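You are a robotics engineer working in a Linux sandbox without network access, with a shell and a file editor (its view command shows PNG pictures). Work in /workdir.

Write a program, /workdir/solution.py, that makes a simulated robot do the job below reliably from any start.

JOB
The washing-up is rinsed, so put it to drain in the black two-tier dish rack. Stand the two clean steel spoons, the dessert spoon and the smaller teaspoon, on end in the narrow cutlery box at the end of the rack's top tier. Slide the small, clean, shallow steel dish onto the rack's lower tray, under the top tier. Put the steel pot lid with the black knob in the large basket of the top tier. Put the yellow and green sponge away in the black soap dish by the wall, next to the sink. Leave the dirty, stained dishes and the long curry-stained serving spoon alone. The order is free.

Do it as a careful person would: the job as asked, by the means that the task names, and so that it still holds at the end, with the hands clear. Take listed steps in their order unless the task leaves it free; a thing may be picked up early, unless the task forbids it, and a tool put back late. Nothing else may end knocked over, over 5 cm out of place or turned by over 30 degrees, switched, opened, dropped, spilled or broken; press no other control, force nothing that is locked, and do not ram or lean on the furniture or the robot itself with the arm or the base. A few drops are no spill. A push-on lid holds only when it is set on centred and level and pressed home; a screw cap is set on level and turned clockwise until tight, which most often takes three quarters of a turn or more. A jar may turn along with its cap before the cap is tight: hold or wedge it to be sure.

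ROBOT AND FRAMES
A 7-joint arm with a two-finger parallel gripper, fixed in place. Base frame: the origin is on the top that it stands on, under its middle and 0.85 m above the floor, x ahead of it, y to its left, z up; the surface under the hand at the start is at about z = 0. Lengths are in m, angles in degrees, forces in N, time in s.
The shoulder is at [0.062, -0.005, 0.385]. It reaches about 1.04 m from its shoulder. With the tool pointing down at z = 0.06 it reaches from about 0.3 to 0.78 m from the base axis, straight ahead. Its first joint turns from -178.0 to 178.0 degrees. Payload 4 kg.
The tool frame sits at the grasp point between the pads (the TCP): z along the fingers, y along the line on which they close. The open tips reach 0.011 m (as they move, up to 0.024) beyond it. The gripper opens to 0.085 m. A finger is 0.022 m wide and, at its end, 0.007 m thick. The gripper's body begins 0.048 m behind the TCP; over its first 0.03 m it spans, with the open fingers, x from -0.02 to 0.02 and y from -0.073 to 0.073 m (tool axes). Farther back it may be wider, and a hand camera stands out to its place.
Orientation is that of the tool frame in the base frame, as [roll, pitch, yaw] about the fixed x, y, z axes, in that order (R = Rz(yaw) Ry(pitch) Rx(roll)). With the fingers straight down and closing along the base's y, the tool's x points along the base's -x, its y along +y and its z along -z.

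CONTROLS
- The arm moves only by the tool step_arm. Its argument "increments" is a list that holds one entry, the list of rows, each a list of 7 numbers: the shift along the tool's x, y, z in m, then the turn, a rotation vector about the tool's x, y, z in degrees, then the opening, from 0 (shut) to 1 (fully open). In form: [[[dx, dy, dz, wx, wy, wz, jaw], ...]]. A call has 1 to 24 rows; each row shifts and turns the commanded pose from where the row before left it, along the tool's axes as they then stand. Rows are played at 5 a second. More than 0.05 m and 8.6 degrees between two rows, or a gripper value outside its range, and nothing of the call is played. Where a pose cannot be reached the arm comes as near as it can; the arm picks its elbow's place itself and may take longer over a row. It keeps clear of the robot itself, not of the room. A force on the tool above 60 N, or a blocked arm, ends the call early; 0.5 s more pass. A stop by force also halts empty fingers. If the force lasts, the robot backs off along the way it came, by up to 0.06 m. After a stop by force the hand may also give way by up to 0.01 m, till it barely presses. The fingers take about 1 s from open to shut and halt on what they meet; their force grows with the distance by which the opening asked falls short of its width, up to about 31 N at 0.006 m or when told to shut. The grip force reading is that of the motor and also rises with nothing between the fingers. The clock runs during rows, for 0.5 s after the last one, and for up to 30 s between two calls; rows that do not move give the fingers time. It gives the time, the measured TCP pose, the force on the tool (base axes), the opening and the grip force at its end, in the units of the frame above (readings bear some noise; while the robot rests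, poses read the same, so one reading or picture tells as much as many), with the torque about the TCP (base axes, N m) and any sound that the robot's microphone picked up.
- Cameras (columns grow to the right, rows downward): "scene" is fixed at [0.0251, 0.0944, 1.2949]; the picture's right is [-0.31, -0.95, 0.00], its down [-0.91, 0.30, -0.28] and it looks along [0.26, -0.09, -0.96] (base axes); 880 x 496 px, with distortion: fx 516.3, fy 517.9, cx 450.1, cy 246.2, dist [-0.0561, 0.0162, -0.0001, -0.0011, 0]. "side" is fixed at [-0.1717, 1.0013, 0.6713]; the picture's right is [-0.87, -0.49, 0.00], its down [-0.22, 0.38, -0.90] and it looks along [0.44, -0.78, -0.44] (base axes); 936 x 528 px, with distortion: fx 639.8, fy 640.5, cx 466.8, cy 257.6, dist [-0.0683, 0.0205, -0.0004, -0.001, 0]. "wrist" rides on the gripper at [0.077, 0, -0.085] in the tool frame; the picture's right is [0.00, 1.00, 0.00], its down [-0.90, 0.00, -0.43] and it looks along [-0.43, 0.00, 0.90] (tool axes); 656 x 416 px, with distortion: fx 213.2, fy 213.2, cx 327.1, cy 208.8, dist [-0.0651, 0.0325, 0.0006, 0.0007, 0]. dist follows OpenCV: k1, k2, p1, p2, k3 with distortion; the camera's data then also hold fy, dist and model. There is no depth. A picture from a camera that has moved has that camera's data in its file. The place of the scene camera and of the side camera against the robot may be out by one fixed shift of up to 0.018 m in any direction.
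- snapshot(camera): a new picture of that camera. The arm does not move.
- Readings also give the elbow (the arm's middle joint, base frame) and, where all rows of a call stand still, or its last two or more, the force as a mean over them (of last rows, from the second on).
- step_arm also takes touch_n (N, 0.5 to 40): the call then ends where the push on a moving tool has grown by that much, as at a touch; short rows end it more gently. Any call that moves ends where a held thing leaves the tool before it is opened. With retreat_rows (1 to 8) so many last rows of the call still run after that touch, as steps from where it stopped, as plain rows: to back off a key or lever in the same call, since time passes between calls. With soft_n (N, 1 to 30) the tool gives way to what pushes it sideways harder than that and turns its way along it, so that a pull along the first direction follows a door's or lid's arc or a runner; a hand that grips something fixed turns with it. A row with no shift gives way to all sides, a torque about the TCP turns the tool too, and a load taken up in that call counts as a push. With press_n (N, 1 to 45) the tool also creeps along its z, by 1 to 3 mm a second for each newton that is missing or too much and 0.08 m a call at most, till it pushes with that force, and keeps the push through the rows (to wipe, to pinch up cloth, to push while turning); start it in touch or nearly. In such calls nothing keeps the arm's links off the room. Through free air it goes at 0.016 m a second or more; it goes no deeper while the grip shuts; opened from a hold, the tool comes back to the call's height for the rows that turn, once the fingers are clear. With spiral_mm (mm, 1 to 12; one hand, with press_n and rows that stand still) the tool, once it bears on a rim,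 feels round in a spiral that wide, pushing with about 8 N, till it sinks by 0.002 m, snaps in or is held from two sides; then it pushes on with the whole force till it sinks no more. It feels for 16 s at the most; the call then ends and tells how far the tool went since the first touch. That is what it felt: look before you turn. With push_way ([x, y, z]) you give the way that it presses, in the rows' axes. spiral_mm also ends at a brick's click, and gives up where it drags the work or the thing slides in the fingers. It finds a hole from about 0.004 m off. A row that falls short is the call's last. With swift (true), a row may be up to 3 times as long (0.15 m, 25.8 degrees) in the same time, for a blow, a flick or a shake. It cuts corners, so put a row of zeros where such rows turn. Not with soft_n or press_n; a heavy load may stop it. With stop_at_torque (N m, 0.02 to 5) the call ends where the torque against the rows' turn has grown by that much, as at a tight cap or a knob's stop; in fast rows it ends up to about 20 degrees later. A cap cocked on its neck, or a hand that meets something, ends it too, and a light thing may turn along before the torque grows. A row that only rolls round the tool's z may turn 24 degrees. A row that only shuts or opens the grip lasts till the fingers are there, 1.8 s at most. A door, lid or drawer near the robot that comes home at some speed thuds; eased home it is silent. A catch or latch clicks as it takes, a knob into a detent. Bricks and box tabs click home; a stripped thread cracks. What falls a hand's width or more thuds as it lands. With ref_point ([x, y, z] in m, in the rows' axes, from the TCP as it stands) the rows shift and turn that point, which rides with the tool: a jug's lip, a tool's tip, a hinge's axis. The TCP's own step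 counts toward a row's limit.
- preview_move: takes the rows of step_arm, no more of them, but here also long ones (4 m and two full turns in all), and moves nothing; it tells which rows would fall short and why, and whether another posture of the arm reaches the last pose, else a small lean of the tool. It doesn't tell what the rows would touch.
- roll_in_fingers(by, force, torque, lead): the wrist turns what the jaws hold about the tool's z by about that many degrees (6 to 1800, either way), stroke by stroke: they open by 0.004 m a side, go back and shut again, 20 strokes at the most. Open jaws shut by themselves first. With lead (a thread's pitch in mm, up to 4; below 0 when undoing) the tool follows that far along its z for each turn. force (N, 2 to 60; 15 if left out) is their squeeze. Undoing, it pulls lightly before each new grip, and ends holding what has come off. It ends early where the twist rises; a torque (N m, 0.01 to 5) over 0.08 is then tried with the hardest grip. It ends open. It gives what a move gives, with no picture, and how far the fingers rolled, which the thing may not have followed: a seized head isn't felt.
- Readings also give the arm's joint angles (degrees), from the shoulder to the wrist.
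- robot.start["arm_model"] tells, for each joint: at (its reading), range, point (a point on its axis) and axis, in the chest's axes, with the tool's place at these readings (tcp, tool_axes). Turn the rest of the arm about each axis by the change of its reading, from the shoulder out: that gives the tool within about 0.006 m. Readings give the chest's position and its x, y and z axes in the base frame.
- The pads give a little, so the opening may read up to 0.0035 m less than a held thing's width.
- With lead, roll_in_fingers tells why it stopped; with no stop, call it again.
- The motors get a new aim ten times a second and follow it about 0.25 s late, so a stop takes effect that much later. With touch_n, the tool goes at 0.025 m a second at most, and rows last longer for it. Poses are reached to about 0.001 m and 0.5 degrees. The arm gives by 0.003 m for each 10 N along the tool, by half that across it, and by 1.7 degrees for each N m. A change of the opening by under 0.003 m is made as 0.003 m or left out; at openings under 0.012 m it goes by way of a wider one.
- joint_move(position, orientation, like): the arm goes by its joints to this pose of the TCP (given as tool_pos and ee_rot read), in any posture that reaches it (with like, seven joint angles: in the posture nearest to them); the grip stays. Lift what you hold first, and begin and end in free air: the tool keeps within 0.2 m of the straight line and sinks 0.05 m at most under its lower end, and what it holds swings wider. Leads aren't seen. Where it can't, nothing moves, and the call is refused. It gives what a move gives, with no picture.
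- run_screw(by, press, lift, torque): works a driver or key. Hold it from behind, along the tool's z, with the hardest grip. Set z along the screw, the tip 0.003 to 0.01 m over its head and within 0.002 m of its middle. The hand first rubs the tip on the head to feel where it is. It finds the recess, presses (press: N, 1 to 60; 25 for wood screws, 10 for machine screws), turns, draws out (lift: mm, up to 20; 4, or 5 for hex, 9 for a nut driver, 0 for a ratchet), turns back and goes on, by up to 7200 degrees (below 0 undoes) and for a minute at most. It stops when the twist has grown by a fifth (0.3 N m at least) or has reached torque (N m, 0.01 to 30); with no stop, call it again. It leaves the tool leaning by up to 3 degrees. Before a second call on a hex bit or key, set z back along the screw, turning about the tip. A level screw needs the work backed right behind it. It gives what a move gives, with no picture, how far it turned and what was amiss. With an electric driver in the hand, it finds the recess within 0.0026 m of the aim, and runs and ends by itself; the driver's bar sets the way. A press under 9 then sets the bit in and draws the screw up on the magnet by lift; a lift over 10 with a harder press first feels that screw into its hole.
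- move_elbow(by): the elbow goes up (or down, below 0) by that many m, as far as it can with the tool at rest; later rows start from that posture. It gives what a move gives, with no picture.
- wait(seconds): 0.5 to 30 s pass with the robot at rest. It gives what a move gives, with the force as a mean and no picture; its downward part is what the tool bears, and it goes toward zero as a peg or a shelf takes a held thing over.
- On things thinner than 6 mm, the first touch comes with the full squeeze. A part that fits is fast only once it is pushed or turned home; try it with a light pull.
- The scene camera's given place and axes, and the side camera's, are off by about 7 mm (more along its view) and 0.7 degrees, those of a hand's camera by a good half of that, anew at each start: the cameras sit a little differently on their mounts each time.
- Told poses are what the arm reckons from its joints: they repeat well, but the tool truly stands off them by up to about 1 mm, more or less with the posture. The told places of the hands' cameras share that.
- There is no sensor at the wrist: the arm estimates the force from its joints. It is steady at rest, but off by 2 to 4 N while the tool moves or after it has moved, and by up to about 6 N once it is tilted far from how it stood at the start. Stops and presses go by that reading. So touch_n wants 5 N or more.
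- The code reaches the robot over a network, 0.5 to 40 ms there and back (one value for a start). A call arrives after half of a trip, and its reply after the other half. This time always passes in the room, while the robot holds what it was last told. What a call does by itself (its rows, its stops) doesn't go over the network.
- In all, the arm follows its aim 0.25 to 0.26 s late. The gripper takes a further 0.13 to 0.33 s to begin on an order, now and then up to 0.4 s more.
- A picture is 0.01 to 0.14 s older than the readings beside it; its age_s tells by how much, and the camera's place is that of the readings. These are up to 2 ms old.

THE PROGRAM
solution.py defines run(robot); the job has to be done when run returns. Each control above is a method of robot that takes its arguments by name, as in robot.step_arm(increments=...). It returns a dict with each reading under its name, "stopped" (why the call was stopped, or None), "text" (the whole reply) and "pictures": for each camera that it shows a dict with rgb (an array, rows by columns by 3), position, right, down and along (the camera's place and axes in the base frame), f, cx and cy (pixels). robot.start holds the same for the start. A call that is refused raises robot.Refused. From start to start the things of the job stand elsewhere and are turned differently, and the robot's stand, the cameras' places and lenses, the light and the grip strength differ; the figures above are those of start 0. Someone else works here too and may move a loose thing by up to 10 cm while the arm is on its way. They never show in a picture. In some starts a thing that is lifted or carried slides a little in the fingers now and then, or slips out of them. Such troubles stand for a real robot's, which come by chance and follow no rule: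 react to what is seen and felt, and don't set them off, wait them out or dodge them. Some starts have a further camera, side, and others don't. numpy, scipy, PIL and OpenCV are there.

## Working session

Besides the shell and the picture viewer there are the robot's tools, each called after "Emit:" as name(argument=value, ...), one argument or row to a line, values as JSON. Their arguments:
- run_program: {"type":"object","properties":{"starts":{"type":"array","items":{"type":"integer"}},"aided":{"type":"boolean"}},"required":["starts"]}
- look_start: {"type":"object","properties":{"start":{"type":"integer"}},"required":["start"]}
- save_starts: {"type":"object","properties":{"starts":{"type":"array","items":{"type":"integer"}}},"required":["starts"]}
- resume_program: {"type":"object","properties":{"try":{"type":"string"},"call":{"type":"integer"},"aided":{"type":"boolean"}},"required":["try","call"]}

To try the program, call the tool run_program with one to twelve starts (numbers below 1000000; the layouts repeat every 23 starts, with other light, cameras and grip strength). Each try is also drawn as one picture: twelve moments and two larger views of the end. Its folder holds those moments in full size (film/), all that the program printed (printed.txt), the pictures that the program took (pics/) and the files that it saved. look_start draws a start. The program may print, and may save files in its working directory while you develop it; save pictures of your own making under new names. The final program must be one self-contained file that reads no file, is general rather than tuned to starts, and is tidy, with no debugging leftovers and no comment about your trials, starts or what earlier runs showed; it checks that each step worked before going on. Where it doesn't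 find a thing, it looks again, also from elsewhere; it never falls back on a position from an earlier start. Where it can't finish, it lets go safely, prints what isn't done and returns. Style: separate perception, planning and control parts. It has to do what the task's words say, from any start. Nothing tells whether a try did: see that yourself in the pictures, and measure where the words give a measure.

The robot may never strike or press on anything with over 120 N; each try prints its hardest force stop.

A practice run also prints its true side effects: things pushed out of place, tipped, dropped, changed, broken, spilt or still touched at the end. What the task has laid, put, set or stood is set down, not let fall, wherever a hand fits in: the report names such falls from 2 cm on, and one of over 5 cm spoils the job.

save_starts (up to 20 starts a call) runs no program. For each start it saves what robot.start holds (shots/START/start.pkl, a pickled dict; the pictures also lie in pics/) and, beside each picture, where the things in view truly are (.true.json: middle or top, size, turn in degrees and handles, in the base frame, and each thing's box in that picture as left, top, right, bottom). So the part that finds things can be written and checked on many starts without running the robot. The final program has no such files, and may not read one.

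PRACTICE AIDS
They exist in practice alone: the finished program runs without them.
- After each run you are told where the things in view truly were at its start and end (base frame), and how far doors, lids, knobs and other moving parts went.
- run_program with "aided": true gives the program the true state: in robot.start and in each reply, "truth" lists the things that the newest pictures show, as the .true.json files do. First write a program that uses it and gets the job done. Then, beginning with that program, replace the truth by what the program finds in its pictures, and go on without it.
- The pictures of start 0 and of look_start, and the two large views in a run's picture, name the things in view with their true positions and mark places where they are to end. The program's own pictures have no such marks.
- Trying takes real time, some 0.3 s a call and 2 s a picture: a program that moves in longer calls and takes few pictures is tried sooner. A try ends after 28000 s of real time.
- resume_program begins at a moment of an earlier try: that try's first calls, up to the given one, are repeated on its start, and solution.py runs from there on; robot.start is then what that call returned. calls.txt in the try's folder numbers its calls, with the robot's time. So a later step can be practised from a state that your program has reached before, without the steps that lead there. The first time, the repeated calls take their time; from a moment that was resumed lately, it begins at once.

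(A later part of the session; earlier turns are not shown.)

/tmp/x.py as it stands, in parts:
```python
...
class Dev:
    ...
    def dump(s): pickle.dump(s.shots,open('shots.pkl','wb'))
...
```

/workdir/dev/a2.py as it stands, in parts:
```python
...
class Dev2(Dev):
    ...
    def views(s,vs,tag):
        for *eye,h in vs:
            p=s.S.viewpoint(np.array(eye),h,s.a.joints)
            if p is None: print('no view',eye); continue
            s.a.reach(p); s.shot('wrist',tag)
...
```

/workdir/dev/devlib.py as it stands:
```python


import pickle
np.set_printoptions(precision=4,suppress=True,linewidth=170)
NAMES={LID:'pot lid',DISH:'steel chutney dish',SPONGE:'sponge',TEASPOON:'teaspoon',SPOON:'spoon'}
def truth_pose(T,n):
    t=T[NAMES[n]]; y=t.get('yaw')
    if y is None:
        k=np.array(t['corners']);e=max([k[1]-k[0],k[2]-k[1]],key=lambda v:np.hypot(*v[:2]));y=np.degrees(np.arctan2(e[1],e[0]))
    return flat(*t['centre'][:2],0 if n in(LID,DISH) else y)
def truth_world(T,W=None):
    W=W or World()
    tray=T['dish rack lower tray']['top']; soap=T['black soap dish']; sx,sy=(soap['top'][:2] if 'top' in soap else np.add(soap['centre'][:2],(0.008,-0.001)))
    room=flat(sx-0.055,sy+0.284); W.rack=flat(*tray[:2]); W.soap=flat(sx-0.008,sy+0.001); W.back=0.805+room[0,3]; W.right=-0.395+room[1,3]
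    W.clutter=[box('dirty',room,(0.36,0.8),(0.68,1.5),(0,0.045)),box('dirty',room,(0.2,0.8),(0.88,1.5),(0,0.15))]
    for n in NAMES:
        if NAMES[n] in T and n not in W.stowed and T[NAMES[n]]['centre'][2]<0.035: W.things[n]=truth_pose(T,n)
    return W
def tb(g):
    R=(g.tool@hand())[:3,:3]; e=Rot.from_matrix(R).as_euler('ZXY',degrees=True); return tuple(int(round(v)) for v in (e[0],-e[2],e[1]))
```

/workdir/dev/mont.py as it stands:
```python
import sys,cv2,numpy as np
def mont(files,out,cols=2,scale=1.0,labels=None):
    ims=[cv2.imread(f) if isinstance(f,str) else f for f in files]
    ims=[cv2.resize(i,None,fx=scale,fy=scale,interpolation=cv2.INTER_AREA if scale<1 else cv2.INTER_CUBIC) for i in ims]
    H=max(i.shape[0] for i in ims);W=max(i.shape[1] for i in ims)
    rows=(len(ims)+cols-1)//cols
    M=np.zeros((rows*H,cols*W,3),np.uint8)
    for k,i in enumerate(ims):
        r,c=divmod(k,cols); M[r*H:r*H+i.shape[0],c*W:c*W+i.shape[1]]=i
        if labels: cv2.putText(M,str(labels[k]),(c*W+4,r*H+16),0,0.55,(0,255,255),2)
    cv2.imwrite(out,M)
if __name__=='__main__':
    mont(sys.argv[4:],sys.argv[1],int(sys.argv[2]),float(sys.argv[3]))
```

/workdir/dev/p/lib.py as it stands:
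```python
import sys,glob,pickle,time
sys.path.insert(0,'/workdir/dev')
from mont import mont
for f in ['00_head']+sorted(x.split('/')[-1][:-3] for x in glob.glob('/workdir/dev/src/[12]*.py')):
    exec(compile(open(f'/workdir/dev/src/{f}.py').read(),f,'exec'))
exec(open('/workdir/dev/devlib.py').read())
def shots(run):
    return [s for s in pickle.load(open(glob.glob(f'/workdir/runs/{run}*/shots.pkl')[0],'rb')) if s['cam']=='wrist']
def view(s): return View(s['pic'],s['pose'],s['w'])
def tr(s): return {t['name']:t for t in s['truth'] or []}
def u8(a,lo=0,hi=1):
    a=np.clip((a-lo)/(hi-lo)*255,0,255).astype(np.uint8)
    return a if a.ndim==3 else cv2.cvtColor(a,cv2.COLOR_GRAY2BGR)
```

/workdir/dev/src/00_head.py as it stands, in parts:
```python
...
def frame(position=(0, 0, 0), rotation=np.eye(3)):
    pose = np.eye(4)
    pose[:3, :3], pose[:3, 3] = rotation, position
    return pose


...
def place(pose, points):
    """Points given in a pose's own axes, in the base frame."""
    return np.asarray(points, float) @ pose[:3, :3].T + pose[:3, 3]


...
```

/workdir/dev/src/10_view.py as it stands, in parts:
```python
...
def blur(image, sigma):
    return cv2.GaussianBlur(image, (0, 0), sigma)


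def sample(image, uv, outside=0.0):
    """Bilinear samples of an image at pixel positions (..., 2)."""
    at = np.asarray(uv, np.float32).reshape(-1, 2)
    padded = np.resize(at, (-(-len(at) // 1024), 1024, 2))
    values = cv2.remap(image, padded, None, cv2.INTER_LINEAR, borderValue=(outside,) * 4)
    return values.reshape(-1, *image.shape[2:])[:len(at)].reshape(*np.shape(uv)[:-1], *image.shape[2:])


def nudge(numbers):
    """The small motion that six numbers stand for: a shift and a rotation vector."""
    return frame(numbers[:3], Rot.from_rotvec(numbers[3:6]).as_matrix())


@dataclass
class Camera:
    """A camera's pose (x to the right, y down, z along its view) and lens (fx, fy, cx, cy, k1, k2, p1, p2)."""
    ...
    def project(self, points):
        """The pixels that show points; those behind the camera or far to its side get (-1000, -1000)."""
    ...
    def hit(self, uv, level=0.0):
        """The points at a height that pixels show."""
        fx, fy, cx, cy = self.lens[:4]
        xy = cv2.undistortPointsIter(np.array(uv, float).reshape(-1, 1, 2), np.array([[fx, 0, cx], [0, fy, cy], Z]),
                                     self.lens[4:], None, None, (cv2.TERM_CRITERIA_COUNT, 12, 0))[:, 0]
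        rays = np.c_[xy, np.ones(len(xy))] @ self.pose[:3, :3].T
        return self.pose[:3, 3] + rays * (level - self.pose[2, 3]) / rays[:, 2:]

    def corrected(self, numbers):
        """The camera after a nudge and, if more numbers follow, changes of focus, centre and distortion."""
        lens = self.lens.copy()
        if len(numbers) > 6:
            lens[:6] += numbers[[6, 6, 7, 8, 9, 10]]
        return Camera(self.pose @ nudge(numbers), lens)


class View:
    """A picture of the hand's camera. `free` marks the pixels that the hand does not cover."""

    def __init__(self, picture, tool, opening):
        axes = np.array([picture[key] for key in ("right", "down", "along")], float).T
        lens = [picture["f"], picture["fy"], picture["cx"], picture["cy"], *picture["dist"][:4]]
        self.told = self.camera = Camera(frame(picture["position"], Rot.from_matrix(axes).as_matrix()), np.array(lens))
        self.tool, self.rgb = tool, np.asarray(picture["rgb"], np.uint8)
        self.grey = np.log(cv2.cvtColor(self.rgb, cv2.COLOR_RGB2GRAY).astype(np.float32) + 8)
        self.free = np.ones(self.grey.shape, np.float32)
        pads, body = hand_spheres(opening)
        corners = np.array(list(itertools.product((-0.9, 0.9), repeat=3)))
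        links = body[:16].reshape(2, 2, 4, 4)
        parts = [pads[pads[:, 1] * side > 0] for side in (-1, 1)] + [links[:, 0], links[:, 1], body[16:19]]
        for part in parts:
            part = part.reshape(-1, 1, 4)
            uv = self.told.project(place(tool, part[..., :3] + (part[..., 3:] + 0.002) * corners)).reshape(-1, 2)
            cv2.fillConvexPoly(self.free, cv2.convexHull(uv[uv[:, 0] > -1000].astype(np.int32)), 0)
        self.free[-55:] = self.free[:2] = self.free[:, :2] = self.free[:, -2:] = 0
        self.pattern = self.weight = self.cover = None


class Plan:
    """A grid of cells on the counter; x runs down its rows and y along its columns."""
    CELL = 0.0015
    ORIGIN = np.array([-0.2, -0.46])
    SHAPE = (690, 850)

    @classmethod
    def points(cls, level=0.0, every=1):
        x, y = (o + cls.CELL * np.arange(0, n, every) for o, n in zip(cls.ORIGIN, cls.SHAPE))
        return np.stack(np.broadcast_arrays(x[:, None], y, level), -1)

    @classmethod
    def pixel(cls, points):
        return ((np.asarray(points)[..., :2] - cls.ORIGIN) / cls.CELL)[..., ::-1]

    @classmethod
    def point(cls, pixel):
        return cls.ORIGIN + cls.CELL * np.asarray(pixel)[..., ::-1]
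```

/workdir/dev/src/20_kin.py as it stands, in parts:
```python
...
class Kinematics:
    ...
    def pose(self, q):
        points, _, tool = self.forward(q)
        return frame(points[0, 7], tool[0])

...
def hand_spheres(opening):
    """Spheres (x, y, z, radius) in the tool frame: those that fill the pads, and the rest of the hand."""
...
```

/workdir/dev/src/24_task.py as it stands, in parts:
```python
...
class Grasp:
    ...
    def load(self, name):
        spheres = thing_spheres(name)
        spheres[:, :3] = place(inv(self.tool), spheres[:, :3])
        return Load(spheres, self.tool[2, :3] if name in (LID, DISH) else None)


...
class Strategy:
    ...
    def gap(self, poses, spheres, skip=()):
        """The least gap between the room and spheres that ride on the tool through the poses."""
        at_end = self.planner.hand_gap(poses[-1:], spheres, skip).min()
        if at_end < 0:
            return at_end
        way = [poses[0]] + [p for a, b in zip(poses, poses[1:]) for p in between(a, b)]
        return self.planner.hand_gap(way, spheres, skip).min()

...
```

View /workdir/dev/m1.png

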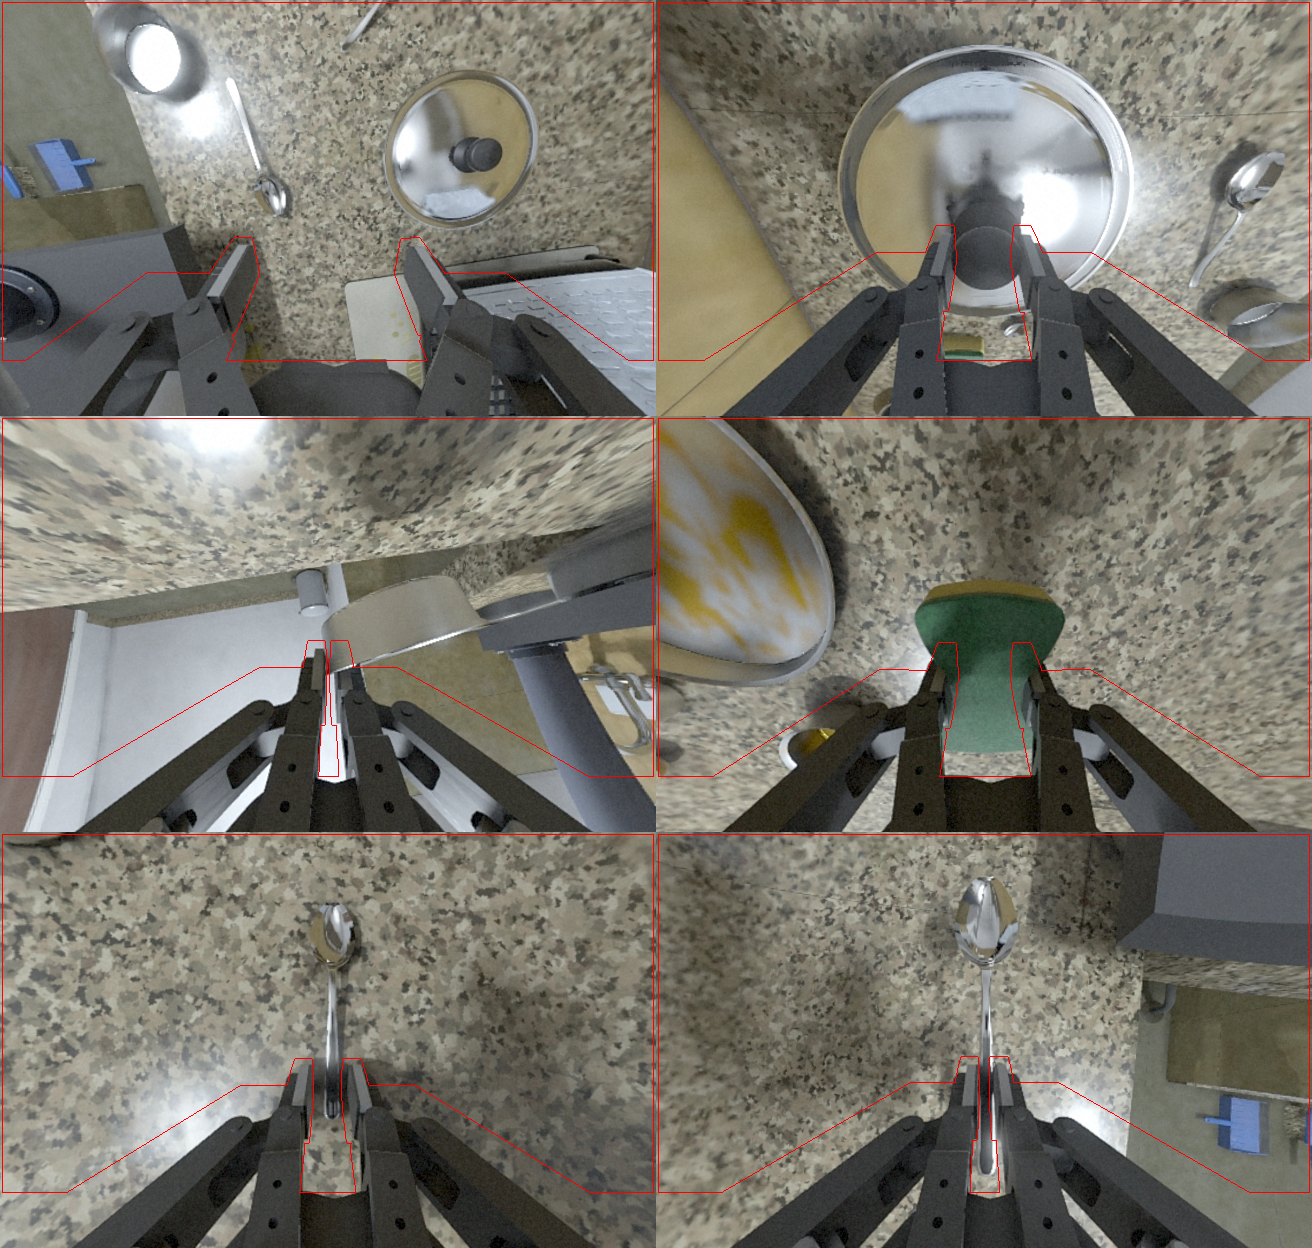

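```bash
cd /workdir && python3 - <<'EOF'
s=open('dev/src/10_view.py').read()
s=s[:s.index('class Plan:')]
s=s.replace("        self.pattern = self.weight = self.cover = None\n","        self.pattern = self.weight = None\n")
s+='''CELL, CORNER, CELLS = 0.0015, np.array([-0.05, -0.4]), (580, 800)


def cell_points(level=0.0, every=1):
    """The grid on which the counter is mapped: x runs down its rows and y along its columns."""
    x, y = (first + CELL * np.arange(0, count, every) for first, count in zip(CORNER, CELLS))
    return np.stack(np.broadcast_arrays(x[:, None], y, level), -1)


def cell_of(points):
    return ((np.asarray(points)[..., :2] - CORNER) / CELL)[..., ::-1]


class Counter:
    """The speckles of the granite as all views show them. They serve to correct the camera's place,
    and to tell things from the counter: whatever lies there hides them."""

    def __init__(self):
        self.views = []
        self.correction = np.zeros(11)

    @staticmethod
    def lay_out(view):
        """Maps a view onto the counter. The weight tells how finely it shows each cell."""
        uv = view.camera.project(cell_points()).astype(np.float32)
        down, across = np.gradient(uv[::4, ::4], 4, axis=(0, 1))
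        area = np.abs(down[..., 0] * across[..., 1] - down[..., 1] * across[..., 0])
        fineness = cv2.resize(area / np.sqrt((down ** 2 + across ** 2).sum(2) / 2 + 1e-6), CELLS[::-1])
        free = cv2.erode(cv2.remap(view.free, uv, None, cv2.INTER_NEAREST), np.ones((7, 7)))
        view.weight = (free * np.clip(2 * fineness - 0.7, 0, 1)).astype(np.float32)
        sharp, soft = (cv2.remap(image, uv, None, cv2.INTER_LINEAR) for image in (view.grey, blur(view.grey, 1)))
        grey = sharp + np.clip(fineness - 1.2, 0, 1) * (soft - sharp)
        view.pattern = blur(grey, 0.7) - blur(grey, 2.0)

    @staticmethod
    def matches(first, second, both, reach):
        """Points where two patterns show the same speckles: as the first and as the second has them."""
        half, found = 11, []
        rows, columns = np.nonzero(cv2.erode(both.astype(np.uint8), np.ones((2 * half + 1,) * 2))[::18, ::18])
        for i, j in zip(18 * rows, 18 * columns):
            wide = half + reach
            if min(i, j) < wide or i + wide >= CELLS[0] or j + wide >= CELLS[1]:
                continue
            fit = cv2.matchTemplate(second[i - wide:i + wide + 1, j - wide:j + wide + 1],
                                    first[i - half:i + half + 1, j - half:j + half + 1], cv2.TM_CCOEFF_NORMED)
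            u, v = np.unravel_index(fit.argmax(), fit.shape)
            if min(u, v) == 0 or max(u, v) == 2 * reach or fit[u, v] < 0.6:
                continue
            sides = np.array([[fit[u - 1, v], fit[u + 1, v]], [fit[u, v - 1], fit[u, v + 1]]])
            fraction = (sides[:, 0] - sides[:, 1]) / (2 * sides.sum(1) - 4 * fit[u, v] - 1e-9)
            found.append([(i, j), np.array([i + u, j + v]) - reach + fraction])
        spots = CORNER + CELL * np.reshape(found, (-1, 2, 2))
        return np.concatenate([spots, np.zeros((len(spots), 2, 1))], 2).transpose(1, 0, 2)

    def calibrate(self, views):
        """Finds the error of the camera's mount and lens from views that overlap."""
        pairs = []
        for view in views:
            self.lay_out(view)
        for a, b in itertools.combinations(views, 2):
            here, there = self.matches(a.pattern, b.pattern, np.minimum(a.weight, b.weight) > 0.2, 8)
            if len(here) > 3:
                pairs.append((a, b, a.camera.project(here), b.camera.project(there)))
        scale = np.array([0.003] * 3 + [0.01] * 3 + [1.5, 1.5, 1.5, 0.005, 0.003])

        def misfit(numbers):
            gaps = [a.told.corrected(numbers * scale).hit(in_a) - b.told.corrected(numbers * scale).hit(in_b)
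                    for a, b, in_a, in_b in pairs]
            return np.concatenate([gap[:, :2].ravel() / 0.0005 for gap in gaps] + [numbers])

        self.correction = scale * least_squares(misfit, np.zeros(11), loss="cauchy", max_nfev=25).x
        self.views = []
        for view in views:
            self.add(view)

    def mosaic(self, views):
        """The mean pattern of some views, and their weight."""
        weight = sum((view.weight for view in views), np.zeros(CELLS, np.float32))
        return sum(view.weight * view.pattern for view in views) / (weight + 1e-3), weight

    def add(self, view):
        """Takes in a view, after fitting it to the earlier ones."""
        view.camera = view.told.corrected(self.correction)
        self.lay_out(view)
        pattern, weight = self.mosaic(self.views)
        here, there = self.matches(view.pattern, pattern, np.minimum(view.weight, weight) > 0.2, 4)
        if len(here) > 8:
            camera, uv, scale = view.camera, view.camera.project(here), np.array([0.0005] * 3 + [0.0015] * 3)
            fit = least_squares(lambda n: np.r_[(camera.corrected(n * scale).hit(uv) - there)[:, :2].ravel() / 0.0005, n],
                                np.zeros(6), loss="cauchy", max_nfev=15)
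            view.camera = camera.corrected(fit.x * scale)
            view.dbg = (len(here), np.median(abs(here-there)[:,:2])*1000, np.median(abs(fit.fun))*.5, fit.x)
            self.lay_out(view)
        self.views.append(view)
'''
open('dev/src/10_view.py','w').write(s)
EOF
cat > dev/p/b.py <<'EOF'
exec(open('/workdir/dev/p/lib.py').read())
for k in range(1,7):
    S=shots(f'023_start{k}'); V=[view(s) for s in S[2:12]]; C=Counter(); t=time.time(); C.calibrate(V)
    print(k,round(time.time()-t,1),(C.correction[:3]*1000).round(1),np.degrees(C.correction[3:6]).round(2),C.correction[6:].round(3))
    if k<3:
      for v in V:
        if hasattr(v,'dbg'): print('   ',v.dbg[0],np.round(v.dbg[1:3],2),v.dbg[3].round(1))
    pickle.dump(C,open(f'/tmp/C{k}.pkl','wb'))
EOF
python3 dev/p/b.py
```

```text
1 2.9 [-1.8 -0.1 -1.3] [-0.23  0.16 -0.23] [ 0.431 -0.52  -0.477  0.001 -0.   ]
    130 [0.16 0.16] [ 0.8 -0.3  0.1 -0.4 -0.4 -0.2]
    47 [0.39 0.11] [-0.4  0.6 -0.2  0.9 -0.1  0.8]
    159 [0.15 0.08] [ 0.4  0.3  0.4  0.2 -0.7  0.4]
    118 [0.18 0.1 ] [ 0.8 -0.3  1.  -0.5 -0.4  0.1]
    191 [0.32 0.08] [ 1.1  0.8  0.8  0.  -0.5  0. ]
    230 [0.18 0.08] [-0.2 -1.5  0.1 -1.7  0.   0.4]
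    226 [0.24 0.09] [ 1.1  0.   0.6  0.1 -0.6  0.3]
    176 [0.29 0.07] [-0.5 -2.3  0.3 -1.1  0.3  0.8]
    237 [0.19 0.07] [-0.9 -1.  -0.3 -0.6  0.3  1.1]
2 2.7 [ 0.9  6.4 -1.7] [ 0.04  0.07 -0.32] [-4.45  -0.165 -1.344  0.003 -0.003]
    165 [0.23 0.08] [-0.4  0.6 -0.5  0.4  0.7  0.3]
    85 [1.39 0.09] [ 0.3 -3.2 -4.6  1.2  0.9  0. ]
    188 [2.39 0.09] [-0.3 -5.4 -4.6  0.8 -0.1 -0.2]
    98 [2.48 0.07] [-5.5 -4.8 -4.  -0.  -0.2 -0.5]
    176 [3.23 0.08] [-4.2 -7.9 -4.7  0.2  0.3 -0.5]
    270 [2.52 0.09] [-8.6 -1.1 -3.4 -0.2  0.1 -0.1]
    170 [3.41 0.09] [-5.1 -8.4 -5.2 -0.1  0.5 -0.3]
    168 [2.02 0.08] [-9.3 -2.5 -3.4 -0.5  0.4  0.3]
    218 [1.32 0.1 ] [-6.4 -1.2 -3.1 -0.1 -0.3  0.3]
3 2.7 [-2.6  0.1  4.7] [-0.11  0.22  0.28] [-1.133 -0.259 -1.273  0.001 -0.001]
4 2.4 [ -2.3  -0.5 -12.3] [-0.12  0.46  0.2 ] [-0.062 -1.18  -0.718 -0.001  0.001]
5 2.4 [0.3 1.8 3.9] [0.11 0.25 0.06] [ 0.168 -0.65  -0.153 -0.     0.   ]
6 2.1 [  0.    2.7 -15.1] [ 0.13 -0.09  0.11] [-0.53  -0.217 -0.802  0.    -0.   ]
```

```bash
cd /workdir && python3 - <<'EOF'
s=open('dev/src/10_view.py').read()
s=s[:s.index('    def calibrate(self, views):')]
s=s.replace('''@dataclass
class Camera:''','''def adjust(misfit, count):
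    """Numbers, each expected to be 0 +- 1, that best explain misfits of about 1 with some outliers."""
    numbers = np.zeros(count)
    for step in range(7):
        gaps = misfit(numbers)
        if step in (0, 3):
            slopes = np.stack([(misfit(numbers + 0.1 * e) - gaps) / 0.1 for e in np.eye(count)], 1)
        weighted = slopes.T / (1 + (gaps / max(16 / 2 ** step, 1)) ** 2)
        numbers -= np.linalg.solve(weighted @ slopes + np.eye(count), weighted @ gaps + numbers)
    return numbers


@dataclass
class Camera:''')
s=s.replace('''    def __init__(self):
        self.views = []
        self.correction = np.zeros(11)
''','''    MOUNT_ERROR = np.array([0.0025] * 3 + [0.007] * 3 + [1, 1, 1, 0.002, 0.001])
    POSE_ERROR = np.array([0.0005] * 3 + [0.001] * 3)
    MATCH_ERROR = 0.0004

    def __init__(self):
        self.views = []
        self.correction = np.zeros(11)
''').replace('''hides them."""

    MOUNT''','''hides them."""
    MOUNT''')
s+='''    def calibrate(self, views):
        """Finds the error of the camera's mount and lens, and of each view's place, where views overlap."""
        for view in views:
            self.lay_out(view)
        owners, pixels = [], []
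        for (i, a), (j, b) in itertools.combinations(enumerate(views), 2):
            here, there = self.matches(a.pattern, b.pattern, np.minimum(a.weight, b.weight) > 0.2, 8)
            owners += [(i, j)] * len(here)
            pixels += list(np.stack([a.camera.project(here), b.camera.project(there)], 1))
        owners, pixels = np.reshape(owners, (-1, 2)), np.reshape(pixels, (-1, 2, 2))

        def cameras(numbers):
            return [view.told.corrected(numbers[:11] * self.MOUNT_ERROR).corrected(own * self.POSE_ERROR)
                    for view, own in zip(views, numbers[11:].reshape(-1, 6))]

        def misfit(numbers):
            spots = np.zeros((len(owners), 2, 3))
            for i, camera in enumerate(cameras(numbers)):
                if (owners == i).any():
                    spots[owners == i] = camera.hit(pixels[owners == i])
            return (spots[:, 0, :2] - spots[:, 1, :2]).ravel() / self.MATCH_ERROR

        numbers = adjust(misfit, 11 + 6 * len(views))
        self.dbg = len(owners), np.median(abs(misfit(numbers))) * .4, abs(numbers[11:]).max()
        self.correction, self.views = numbers[:11] * self.MOUNT_ERROR, list(views)
        for view, camera in zip(views, cameras(numbers)):
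            view.camera = camera
            self.lay_out(view)

    def mosaic(self, views):
        """The mean pattern of some views, and their weight."""
        weight = sum((view.weight for view in views), np.zeros(CELLS, np.float32))
        return sum(view.weight * view.pattern for view in views) / (weight + 1e-3), weight

    def add(self, view):
        """Takes in a further view, after fitting it to the earlier ones."""
        camera = view.camera = view.told.corrected(self.correction)
        self.lay_out(view)
        pattern, weight = self.mosaic(self.views)
        here, there = self.matches(view.pattern, pattern, np.minimum(view.weight, weight) > 0.2, 4)
        if len(here) > 8:
            uv = camera.project(here)
            numbers = adjust(lambda n: (camera.corrected(n * self.POSE_ERROR).hit(uv) - there)[:, :2].ravel()
                             / self.MATCH_ERROR, 6)
            view.camera = camera.corrected(numbers * self.POSE_ERROR)
            view.dbg = (len(here), np.median(abs(here-there)[:,:2])*1000, numbers)
            self.lay_out(view)
        self.views.append(view)
'''
open('dev/src/10_view.py','w').write(s)
EOF
cat > dev/p/b.py <<'EOF'
exec(open('/workdir/dev/p/lib.py').read())
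for k in range(1,7):
    S=shots(f'023_start{k}'); V=[view(s) for s in S[:12]]; C=Counter(); t=time.time(); C.calibrate(V)
    print(k,round(time.time()-t,1),np.round(C.dbg,2),(C.correction[:3]*1000).round(1),np.degrees(C.correction[3:6]).round(2),C.correction[6:].round(3))
    pickle.dump(C,open(f'/tmp/C{k}.pkl','wb')); o=[]
    for s in S[12:]:
        if s['tag'][:3] in('hov','at '):
            v=view(s); C.add(v); C.views.pop()
            if hasattr(v,'dbg'): o.append(f'{v.dbg[1]:.1f}/{abs(v.dbg[2]).max():.1f}')
    print('    ',*o[:14])
EOF
python3 dev/p/b.py
```

```text
1 2.5 [4173.      0.1     2.19] [-2.4 -0.2 -0.9] [-0.21  0.19 -0.28] [ 0.259 -0.37  -0.476 -0.     0.   ]
     0.5/2.8 0.3/1.7 1.6/3.7 1.7/3.8 0.2/1.5 0.2/0.7 0.4/1.2 0.5/1.2 0.9/1.5 0.9/1.4
2 2.7 [2863.      0.09    0.94] [ 0.4  5.8 -7.7] [-0.22  0.07 -0.31] [-0.213 -0.401 -0.61   0.     0.   ]
     0.4/2.0 0.6/1.3 0.3/0.7 0.3/1.2 0.5/0.7 0.5/1.0 0.2/0.7 0.1/0.3 0.1/0.4 0.1/0.4 0.1/0.2 0.2/0.8 0.3/0.9 0.2/0.8
3 2.4 [4510.      0.1     1.69] [-2.2  1.1  3.2] [-0.21  0.2   0.26] [ 0.035 -0.398 -0.515 -0.     0.   ]
     0.2/1.8 0.2/1.5 0.9/1.3 1.2/1.0 0.4/2.9 0.5/1.8 0.2/1.7 0.2/0.6 0.3/1.0 0.1/0.7 0.6/2.2 0.2/0.6 0.8/2.4 0.1/0.7
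4 2.3 [3021.      0.12    1.5 ] [ -1.3  -0.8 -11.8] [-0.08  0.46  0.18] [-0.291 -0.606 -0.818  0.     0.   ]
     0.2/0.5 0.3/0.8 0.3/1.1 0.2/0.8 0.2/0.7 0.2/1.6 0.4/1.6 0.2/0.7 1.0/2.2 0.2/0.8 0.5/2.5 0.3/1.3
5 2.5 [4382.      0.09    1.1 ] [0.4 1.3 3.6] [0.12 0.26 0.06] [ 0.35  -0.494 -0.412 -0.     0.   ]
     0.1/1.4 0.2/0.8 0.4/0.6 0.7/0.8 0.1/0.9 0.2/0.9 0.2/0.4 0.2/0.7 0.3/1.4 0.3/0.8 0.2/0.7 0.4/0.7
6 2.1 [2196.      0.12    1.93] [ -0.2   3.2 -14.9] [ 0.1  -0.1   0.11] [-0.394 -0.366 -0.71   0.001 -0.   ]
     0.4/2.5 0.2/1.2 0.5/1.8 0.8/1.8 0.5/1.7 0.5/1.4 0.4/2.3 0.4/1.3 0.7/2.3 0.3/1.3 0.2/0.7 0.3/0.9
```

```bash
cd /workdir && python3 - <<'EOF'
s=open('dev/src/10_view.py').read()
a=s.index('class View:'); b=s.index('CELL, CORNER')
s=s[:a]+'''class View:
    """A picture of the hand's camera, with the tool's pose and the opening of the fingers."""

    def __init__(self, picture, tool, opening):
        axes = np.array([picture[key] for key in ("right", "down", "along")], float).T
        lens = [picture["f"], picture["fy"], picture["cx"], picture["cy"], *picture["dist"][:4]]
        self.told = Camera(frame(picture["position"], Rot.from_matrix(axes).as_matrix()), np.array(lens, float))
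        self.tool, self.opening, self.rgb = tool, opening, np.asarray(picture["rgb"], np.uint8)
        self.grey = np.log(cv2.cvtColor(self.rgb, cv2.COLOR_RGB2GRAY).astype(np.float32) + 8)
        self.camera = self.free = self.pattern = self.weight = None

    def seen_by(self, camera):
        """Sets the camera, marks the pixels that the hand leaves free, and maps the picture onto the counter."""
        self.camera = camera
        self.free = np.ones(self.grey.shape, np.float32)
        pads, body = hand_spheres(self.opening)
        corners = np.array(list(itertools.product((-0.9, 0.9), repeat=3)))
        links = body[:16].reshape(2, 2, 4, 4)
        for part in (pads[pads[:, 1] < 0], pads[pads[:, 1] > 0], links[:, 0], links[:, 1], body[16:19]):
            part = part.reshape(-1, 1, 4)
            uv = camera.project(place(self.tool, part[..., :3] + (part[..., 3:] + 0.001) * corners)).reshape(-1, 2)
            cv2.fillConvexPoly(self.free, cv2.convexHull(uv[uv[:, 0] > -1000].astype(np.int32)), 0)
        self.free[-55:] = self.free[:2] = self.free[:, :2] = self.free[:, -2:] = 0

        uv = camera.project(cell_points()).astype(np.float32)
        down, across = np.gradient(uv[::4, ::4], 4, axis=(0, 1))
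        area = np.abs(down[..., 0] * across[..., 1] - down[..., 1] * across[..., 0])
        fineness = cv2.resize(area / np.sqrt((down ** 2 + across ** 2).sum(2) / 2 + 1e-6), CELLS[::-1])
        free = cv2.erode(cv2.remap(self.free, uv, None, cv2.INTER_NEAREST), np.ones((5, 5)))
        self.weight = free * np.clip(2 * fineness - 0.7, 0, 1)
        sharp, soft = (cv2.remap(image, uv, None, cv2.INTER_LINEAR) for image in (self.grey, blur(self.grey, 1)))
        grey = sharp + np.clip(fineness - 1.2, 0, 1) * (soft - sharp)
        self.pattern = blur(grey, 0.7) - blur(grey, 2.0)


'''+s[b:]
a=s.index('    @staticmethod\n    def lay_out'); b=s.index('    @staticmethod\n    def matches')
s=s[:a]+s[b:]
s=s.replace("np.array([0.0025] * 3 + [0.007] * 3","np.array([0.003, 0.003, 0.008] + [0.007] * 3")
s=s.replace('''    def calibrate(self, views):''','''    def calibrate(self, views, reach):''').replace("> 0.2, 8)","> 0.2, reach)")
s=s.replace('''        for view in views:
            self.lay_out(view)
        owners''','''        for view in views:
            view.seen_by(view.told.corrected(self.correction))
        owners''')
s=s.replace('''            view.camera = camera
            self.lay_out(view)
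''','''            view.seen_by(camera)
''')
s=s.replace('''        camera = view.camera = view.told.corrected(self.correction)
        self.lay_out(view)
''','''        camera = view.told.corrected(self.correction)
        view.seen_by(camera)
''')
s=s.replace('''            view.camera = camera.corrected(numbers * self.POSE_ERROR)
''','''            view.seen_by(camera.corrected(numbers * self.POSE_ERROR))
''').replace('''numbers)
            self.lay_out(view)
''','''numbers)
''')
open('dev/src/10_view.py','w').write(s)
EOF
cat > dev/p/b.py <<'EOF'
exec(open('/workdir/dev/p/lib.py').read())
for k in range(1,7):
    S=shots(f'023_start{k}'); V=[view(s) for s in S[:12]]; C=Counter(); t=time.time(); C.calibrate(V,12); C.calibrate(V,4)
    print(k,round(time.time()-t,1),np.round(C.dbg,2),(C.correction[:3]*1000).round(1),np.degrees(C.correction[3:6]).round(2),C.correction[6:].round(3))
    pickle.dump(C,open(f'/tmp/C{k}.pkl','wb'))
EOF
python3 dev/p/b.py
cat > dev/p/c.py <<'EOF'
exec(open('/workdir/dev/p/lib.py').read())
ims=[]
for k in (2,4):
    C=pickle.load(open(f'/tmp/C{k}.pkl','rb')); V=C.views
    sg=1.6
    E=[blur(v.pattern**2,sg) for v in V]
    num=0;den=0
    for i,j in itertools.combinations(range(len(V)),2):
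        w=V[i].weight*V[j].weight
        if w.max()==0: continue
        c=blur(V[i].pattern*V[j].pattern,sg)/np.sqrt((E[i]+.02**2)*(E[j]+.02**2))
        num=num+w*c; den=den+w
    A=num/(den+1e-3)
    ims+= [u8(A[40:,330:],-0.2,1)[::-1,::-1], u8(sum(v.weight for v in V)[40:,330:],0,5)[::-1,::-1]]
mont(ims,'dev/m1.png',2,1.4)
EOF
python3 dev/p/c.py
```

```text
1 3.9 [4328.      0.1     2.07] [-2.5 -0.3 -0.8] [-0.2   0.19 -0.27] [ 0.165 -0.396 -0.505 -0.     0.   ]
2 3.7 [4283.      0.08    1.34] [ 0.1  6.  -8.1] [-0.23  0.07 -0.31] [-0.078 -0.435 -0.494  0.    -0.   ]
3 3.6 [4527.      0.09    1.61] [-2.3  1.   3.2] [-0.2   0.2   0.26] [ 0.041 -0.408 -0.559 -0.     0.   ]
4 3.3 [4886.      0.09    1.78] [ -1.2  -0.4 -12.4] [-0.11  0.48  0.18] [-0.015 -0.473 -0.532  0.     0.   ]
5 3.1 [4565.      0.07    0.85] [0.4 1.3 3.9] [0.14 0.27 0.05] [ 0.201 -0.465 -0.436 -0.     0.   ]
6 3.2 [4205.      0.09    1.54] [ -0.3   3.3 -15.4] [ 0.09 -0.1   0.11] [-0.2   -0.413 -0.576  0.    -0.   ]
```

View /workdir/dev/m1.png

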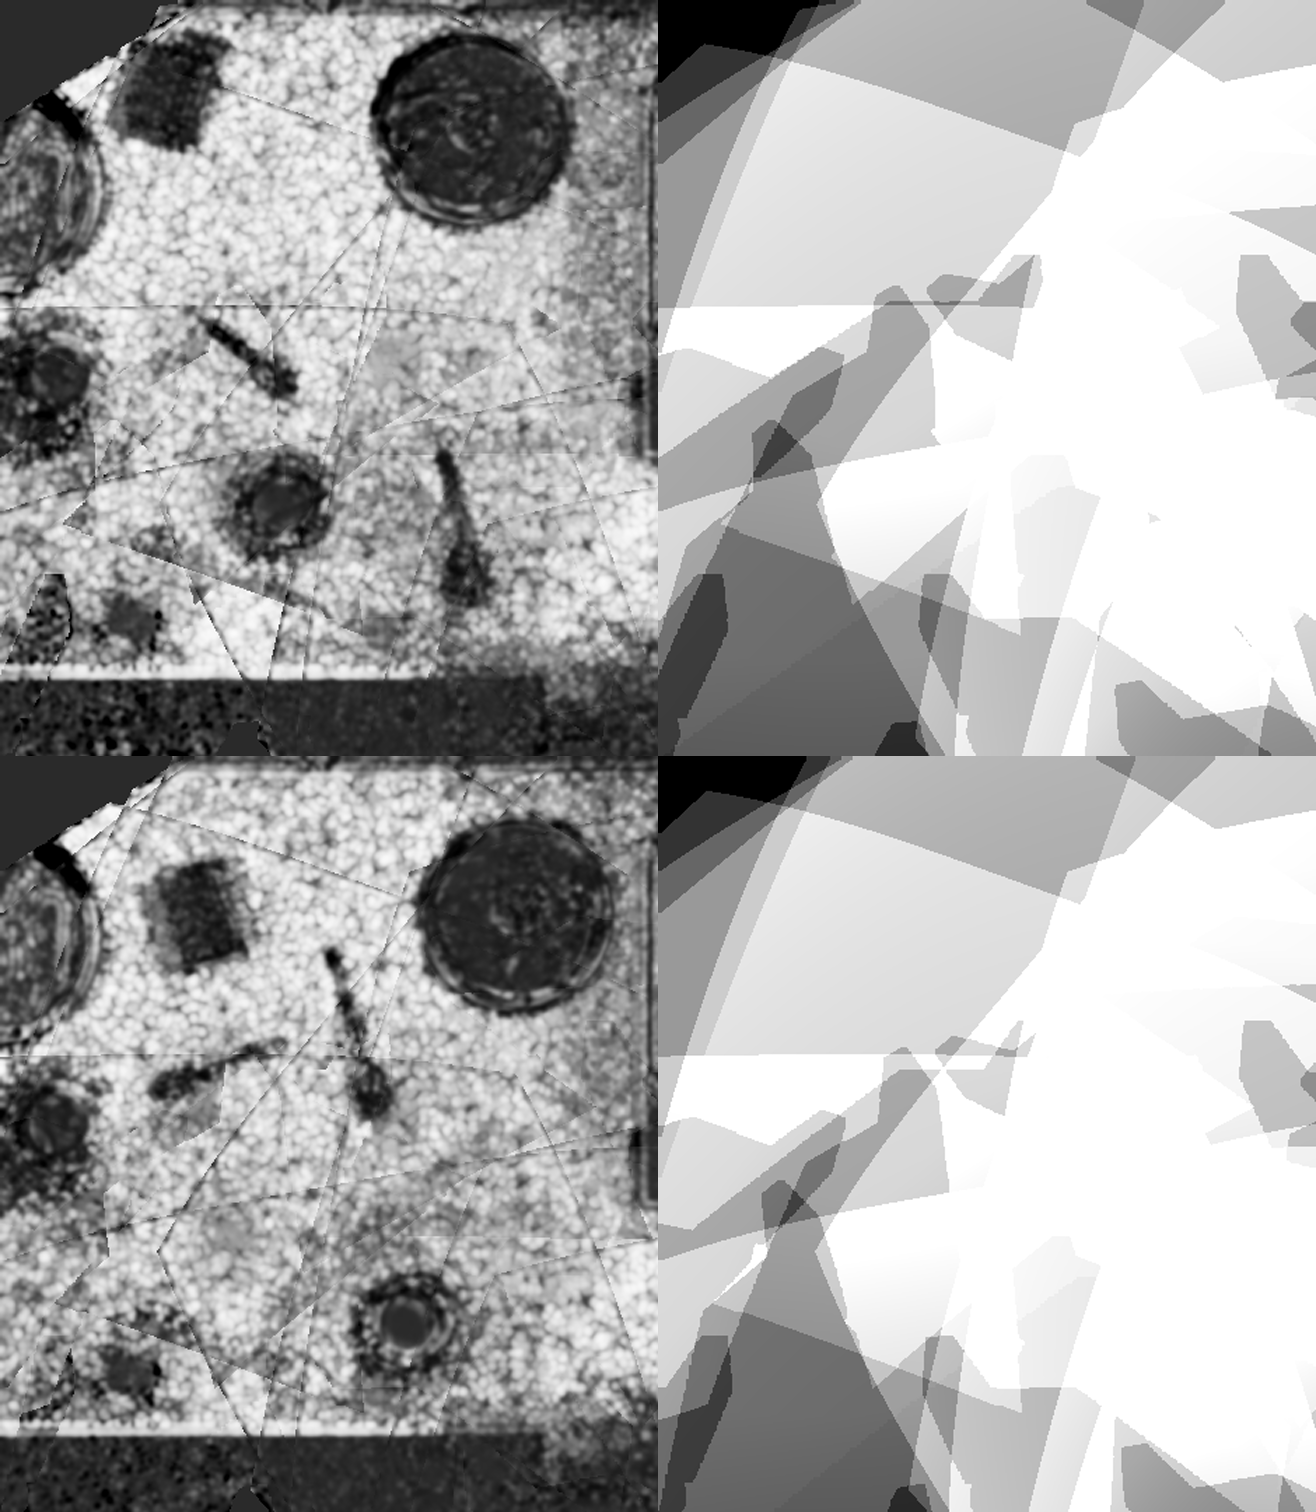

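```bash
cd /workdir && python3 - <<'EOF'
s=open('dev/src/10_view.py').read()
a=s.index('    def corrected(self, numbers):'); b=s.index('class View:')
s=s[:a]+'''    def corrected(self, numbers):
        return Camera(self.pose @ nudge(numbers), self.lens)


'''+s[b:]
s=s.replace('picture["cx"], picture["cy"],','picture["cx"] - 0.5, picture["cy"] - 0.5,')
s=s.replace(" + [1, 1, 1, 0.002, 0.001])",")").replace("np.zeros(11)","np.zeros(6)").replace("[:11]","[:6]").replace("[11:]","[6:]").replace("11 + 6 *","6 + 6 *")
s=s.replace("self.pattern = self.weight = None","self.pattern = self.weight = self.cover = None")
s=s.replace('''        free = cv2.erode(cv2.remap(self.free, uv, None, cv2.INTER_NEAREST), np.ones((5, 5)))
''','''        glare = cv2.morphologyEx((self.rgb.max(2) > 235).astype(np.float32), cv2.MORPH_OPEN, np.ones((11, 11)))
        free = cv2.erode(cv2.remap(self.free * (1 - glare), uv, None, cv2.INTER_NEAREST), np.ones((5, 5)))
''')
s=s.replace('''        self.pattern = blur(grey, 0.7) - blur(grey, 2.0)
''','''        pattern = blur(grey, 0.7) - blur(grey, 2.0)
        self.pattern = pattern / np.sqrt(blur(pattern ** 2, 3) + 0.02 ** 2)
        self.cover = np.full(CELLS, 0.4, np.float32)

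    def covered(self, points):
        """How surely the counter behind some points is hidden, from 0 to 1, and what this view's word weighs."""
        eye = self.camera.pose[:3, 3]
        cells = cell_of(eye + (points - eye) * eye[2] / np.maximum(eye[2] - points[..., 2:], 1e-3))
        return sample(self.cover, cells), sample(self.weight, cells)
''')
a=s.index('    def mosaic(self, views):'); b=s.index('    def add(self')
s=s[:a]+'''    @staticmethod
    def share(view):
        """What a view adds to the mosaic: its weighted pattern and the weight, which is small where it is covered."""
        weight = view.weight * (0.02 + (1 - view.cover) ** 4)
        return np.stack([weight * view.pattern, weight])

    def compare(self, views):
        """Marks as covered where each of some views differs from the mosaic of all the others."""
        total = sum(map(self.share, self.views))
        for view in list(views) * 2:
            total -= self.share(view)
            other = total[0] / (total[1] + 1e-3)
            power = blur(view.pattern ** 2, 1.4) + 0.1, blur(other ** 2, 1.4) + 0.05
            view.cover = np.clip(1.15 - 1.5 * blur(view.pattern * other, 1.4) / np.sqrt(power[0] * power[1]), 0, 1)
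            view.alone = total[1] < 0.003
            total += self.share(view)

'''+s[b:]
s=s.replace('''        pattern, weight = self.mosaic(self.views)
        here, there = self.matches(view.pattern, pattern, np.minimum(view.weight, weight) > 0.2, 4)''','''        pattern, weight = sum(map(self.share, self.views))
        here, there = self.matches(view.pattern, pattern / (weight + 1e-3), np.minimum(view.weight, weight) > 0.1, 4)''')
open('dev/src/10_view.py','w').write(s)
EOF
python3 dev/p/b.py
cat > dev/p/c.py <<'EOF'
exec(open('/workdir/dev/p/lib.py').read())
ims=[]
for k in (2,6):
    C=pickle.load(open(f'/tmp/C{k}.pkl','rb')); V=C.views
    t=time.time(); C.compare(V); print(time.time()-t)
    P=cell_points(0.008); a=[v.covered(P) for v in V]
    H=sum(f*w for f,w in a)/(sum(w for f,w in a)+1e-3)
    cut=lambda A:u8(A[40:,330:])[::-1,::-1]
    S=shots(f'023_start{k}'); v=view([s for s in S if s['tag']=='hover teaspoon'][0]); C.add(v); C.compare([v])
    ims+= [cut(H), cut(np.where(V[8].weight>0,V[8].cover,.5)),cut(np.where(v.weight>0,v.cover,.5))]
mont(ims,'dev/m1.png',3,1.1)
EOF
python3 dev/p/c.py
```

```text
1 4.1 [4216.      0.09    2.04] [-2.6 -0.2 -0.7] [-0.2   0.18 -0.27] []
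2 4.3 [4213.      0.07    1.36] [ 0.1  5.9 -8.4] [-0.24  0.07 -0.31] []
3 4.3 [4534.      0.08    1.71] [-2.4  1.2  3.2] [-0.21  0.2   0.26] []
4 4.2 [4858.      0.09    1.96] [ -1.1  -0.4 -12.6] [-0.12  0.48  0.18] []
5 4.3 [4552.      0.07    0.7 ] [0.4 1.3 4.1] [0.14 0.27 0.06] []
6 4.0 [4206.      0.08    1.7 ] [ -0.5   3.3 -15.9] [ 0.07 -0.1   0.12] []
0.26370763778686523
0.22217774391174316
```

View /workdir/dev/m1.png

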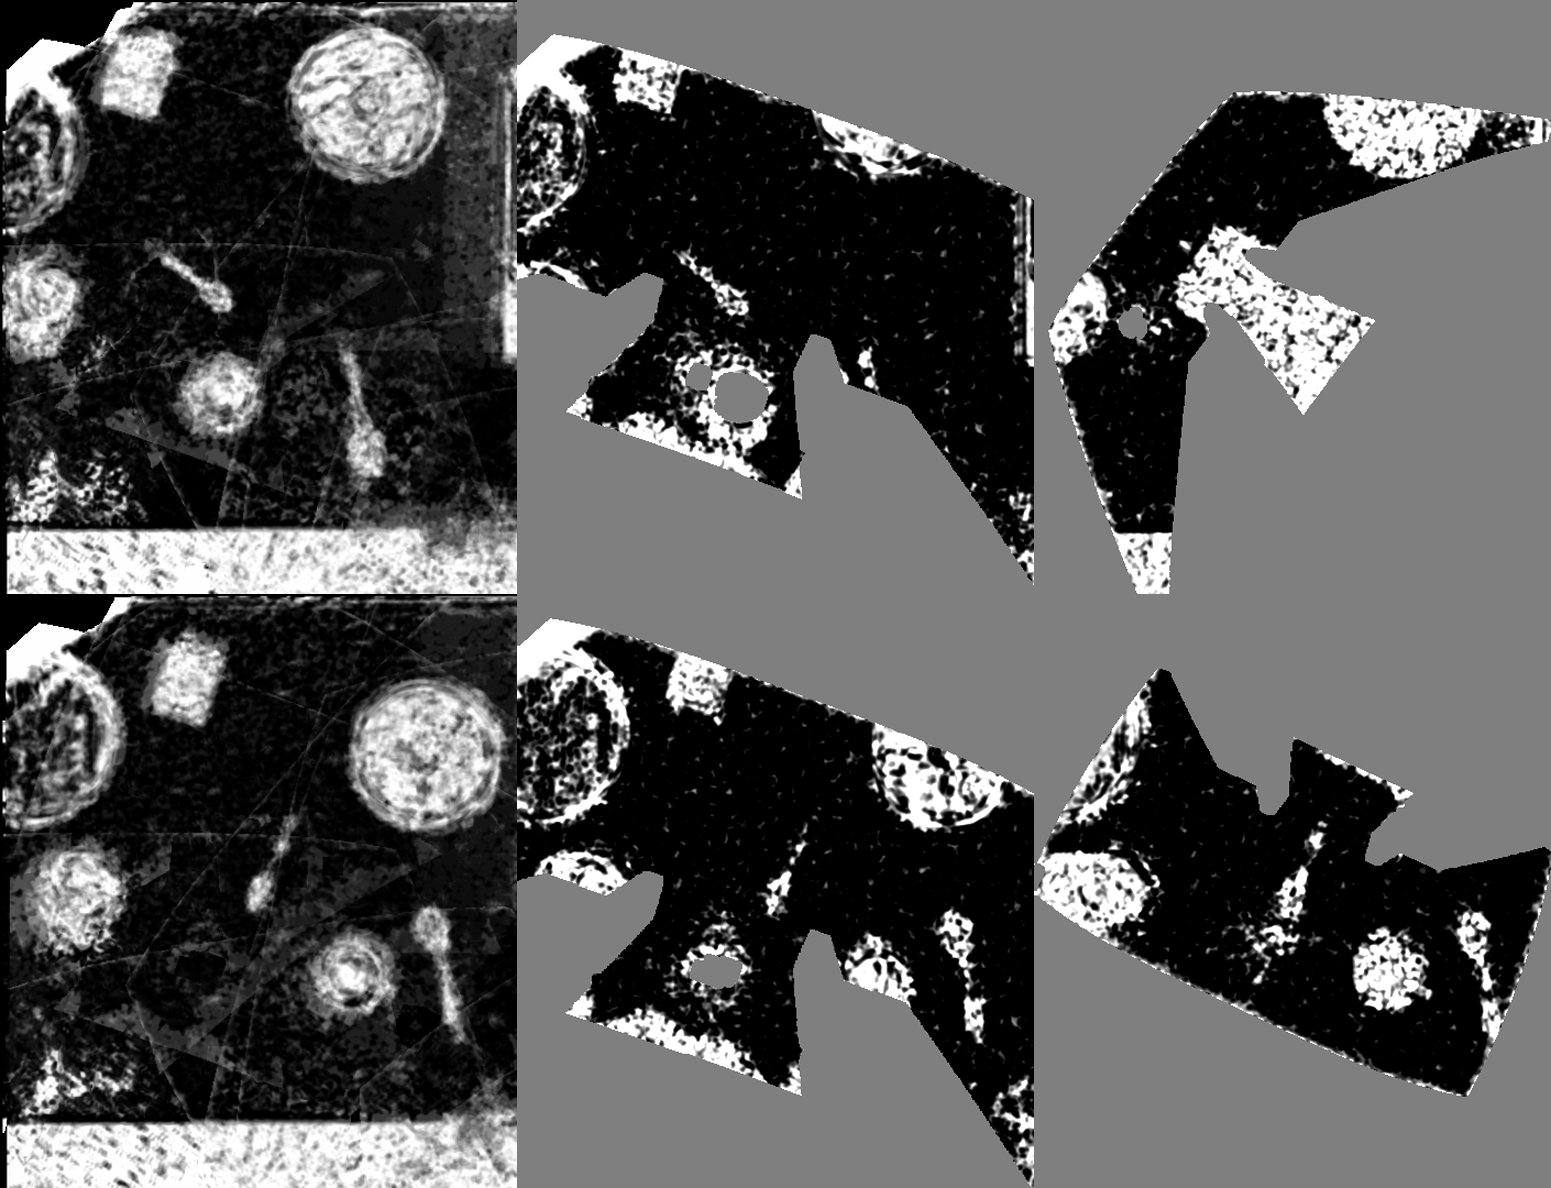

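```bash
cd /workdir && python3 - <<'EOF'
s=open('dev/src/10_view.py').read()
s=s.replace("self.pattern = pattern / np.sqrt(blur(pattern ** 2, 3) + 0.02 ** 2)","self.pattern = pattern / np.exp(0.5 * blur(np.log(blur(pattern ** 2, 2) + 0.02 ** 2), 10))")
s=s.replace('''            power = blur(view.pattern ** 2, 1.4) + 0.1, blur(other ** 2, 1.4) + 0.05
            view.cover = np.clip(1.15 - 1.5 * blur(view.pattern * other, 1.4) / np.sqrt(power[0] * power[1]), 0, 1)
            view.alone = total[1] < 0.003
''','''            power = np.minimum(blur(view.pattern ** 2 + other ** 2, 1.4), 1.5)
            view.cover = np.clip(1.4 * (blur((view.pattern - other) ** 2, 1.4) + 0.1) / (power + 0.1) - 0.4, 0, 1)
''')
open('dev/src/10_view.py','w').write(s)
EOF
sed -i 's/range(1,7)/map(int,sys.argv[1:])/' dev/p/b.py; python3 dev/p/b.py 1 2 3 4 5 6; sed -i 's/for k in (2,6)/for k in (4,6)/' dev/p/c.py; python3 dev/p/c.py
```

```text
1 4.3 [4194.      0.09    2.03] [-2.7 -0.2 -0.7] [-0.2   0.19 -0.27] []
2 4.3 [4169.      0.08    1.22] [ 0.1  5.9 -8.3] [-0.25  0.07 -0.3 ] []
3 4.5 [4489.      0.09    1.72] [-2.4  1.2  3.2] [-0.21  0.2   0.26] []
4 4.4 [4786.      0.09    1.91] [ -1.2  -0.4 -12.6] [-0.12  0.48  0.18] []
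5 4.2 [4488.      0.07    0.68] [0.4 1.3 4.1] [0.15 0.27 0.06] []
6 3.9 [4151.      0.09    1.68] [ -0.5   3.3 -15.9] [ 0.07 -0.1   0.12] []
0.21930885314941406
0.20227885246276855
```

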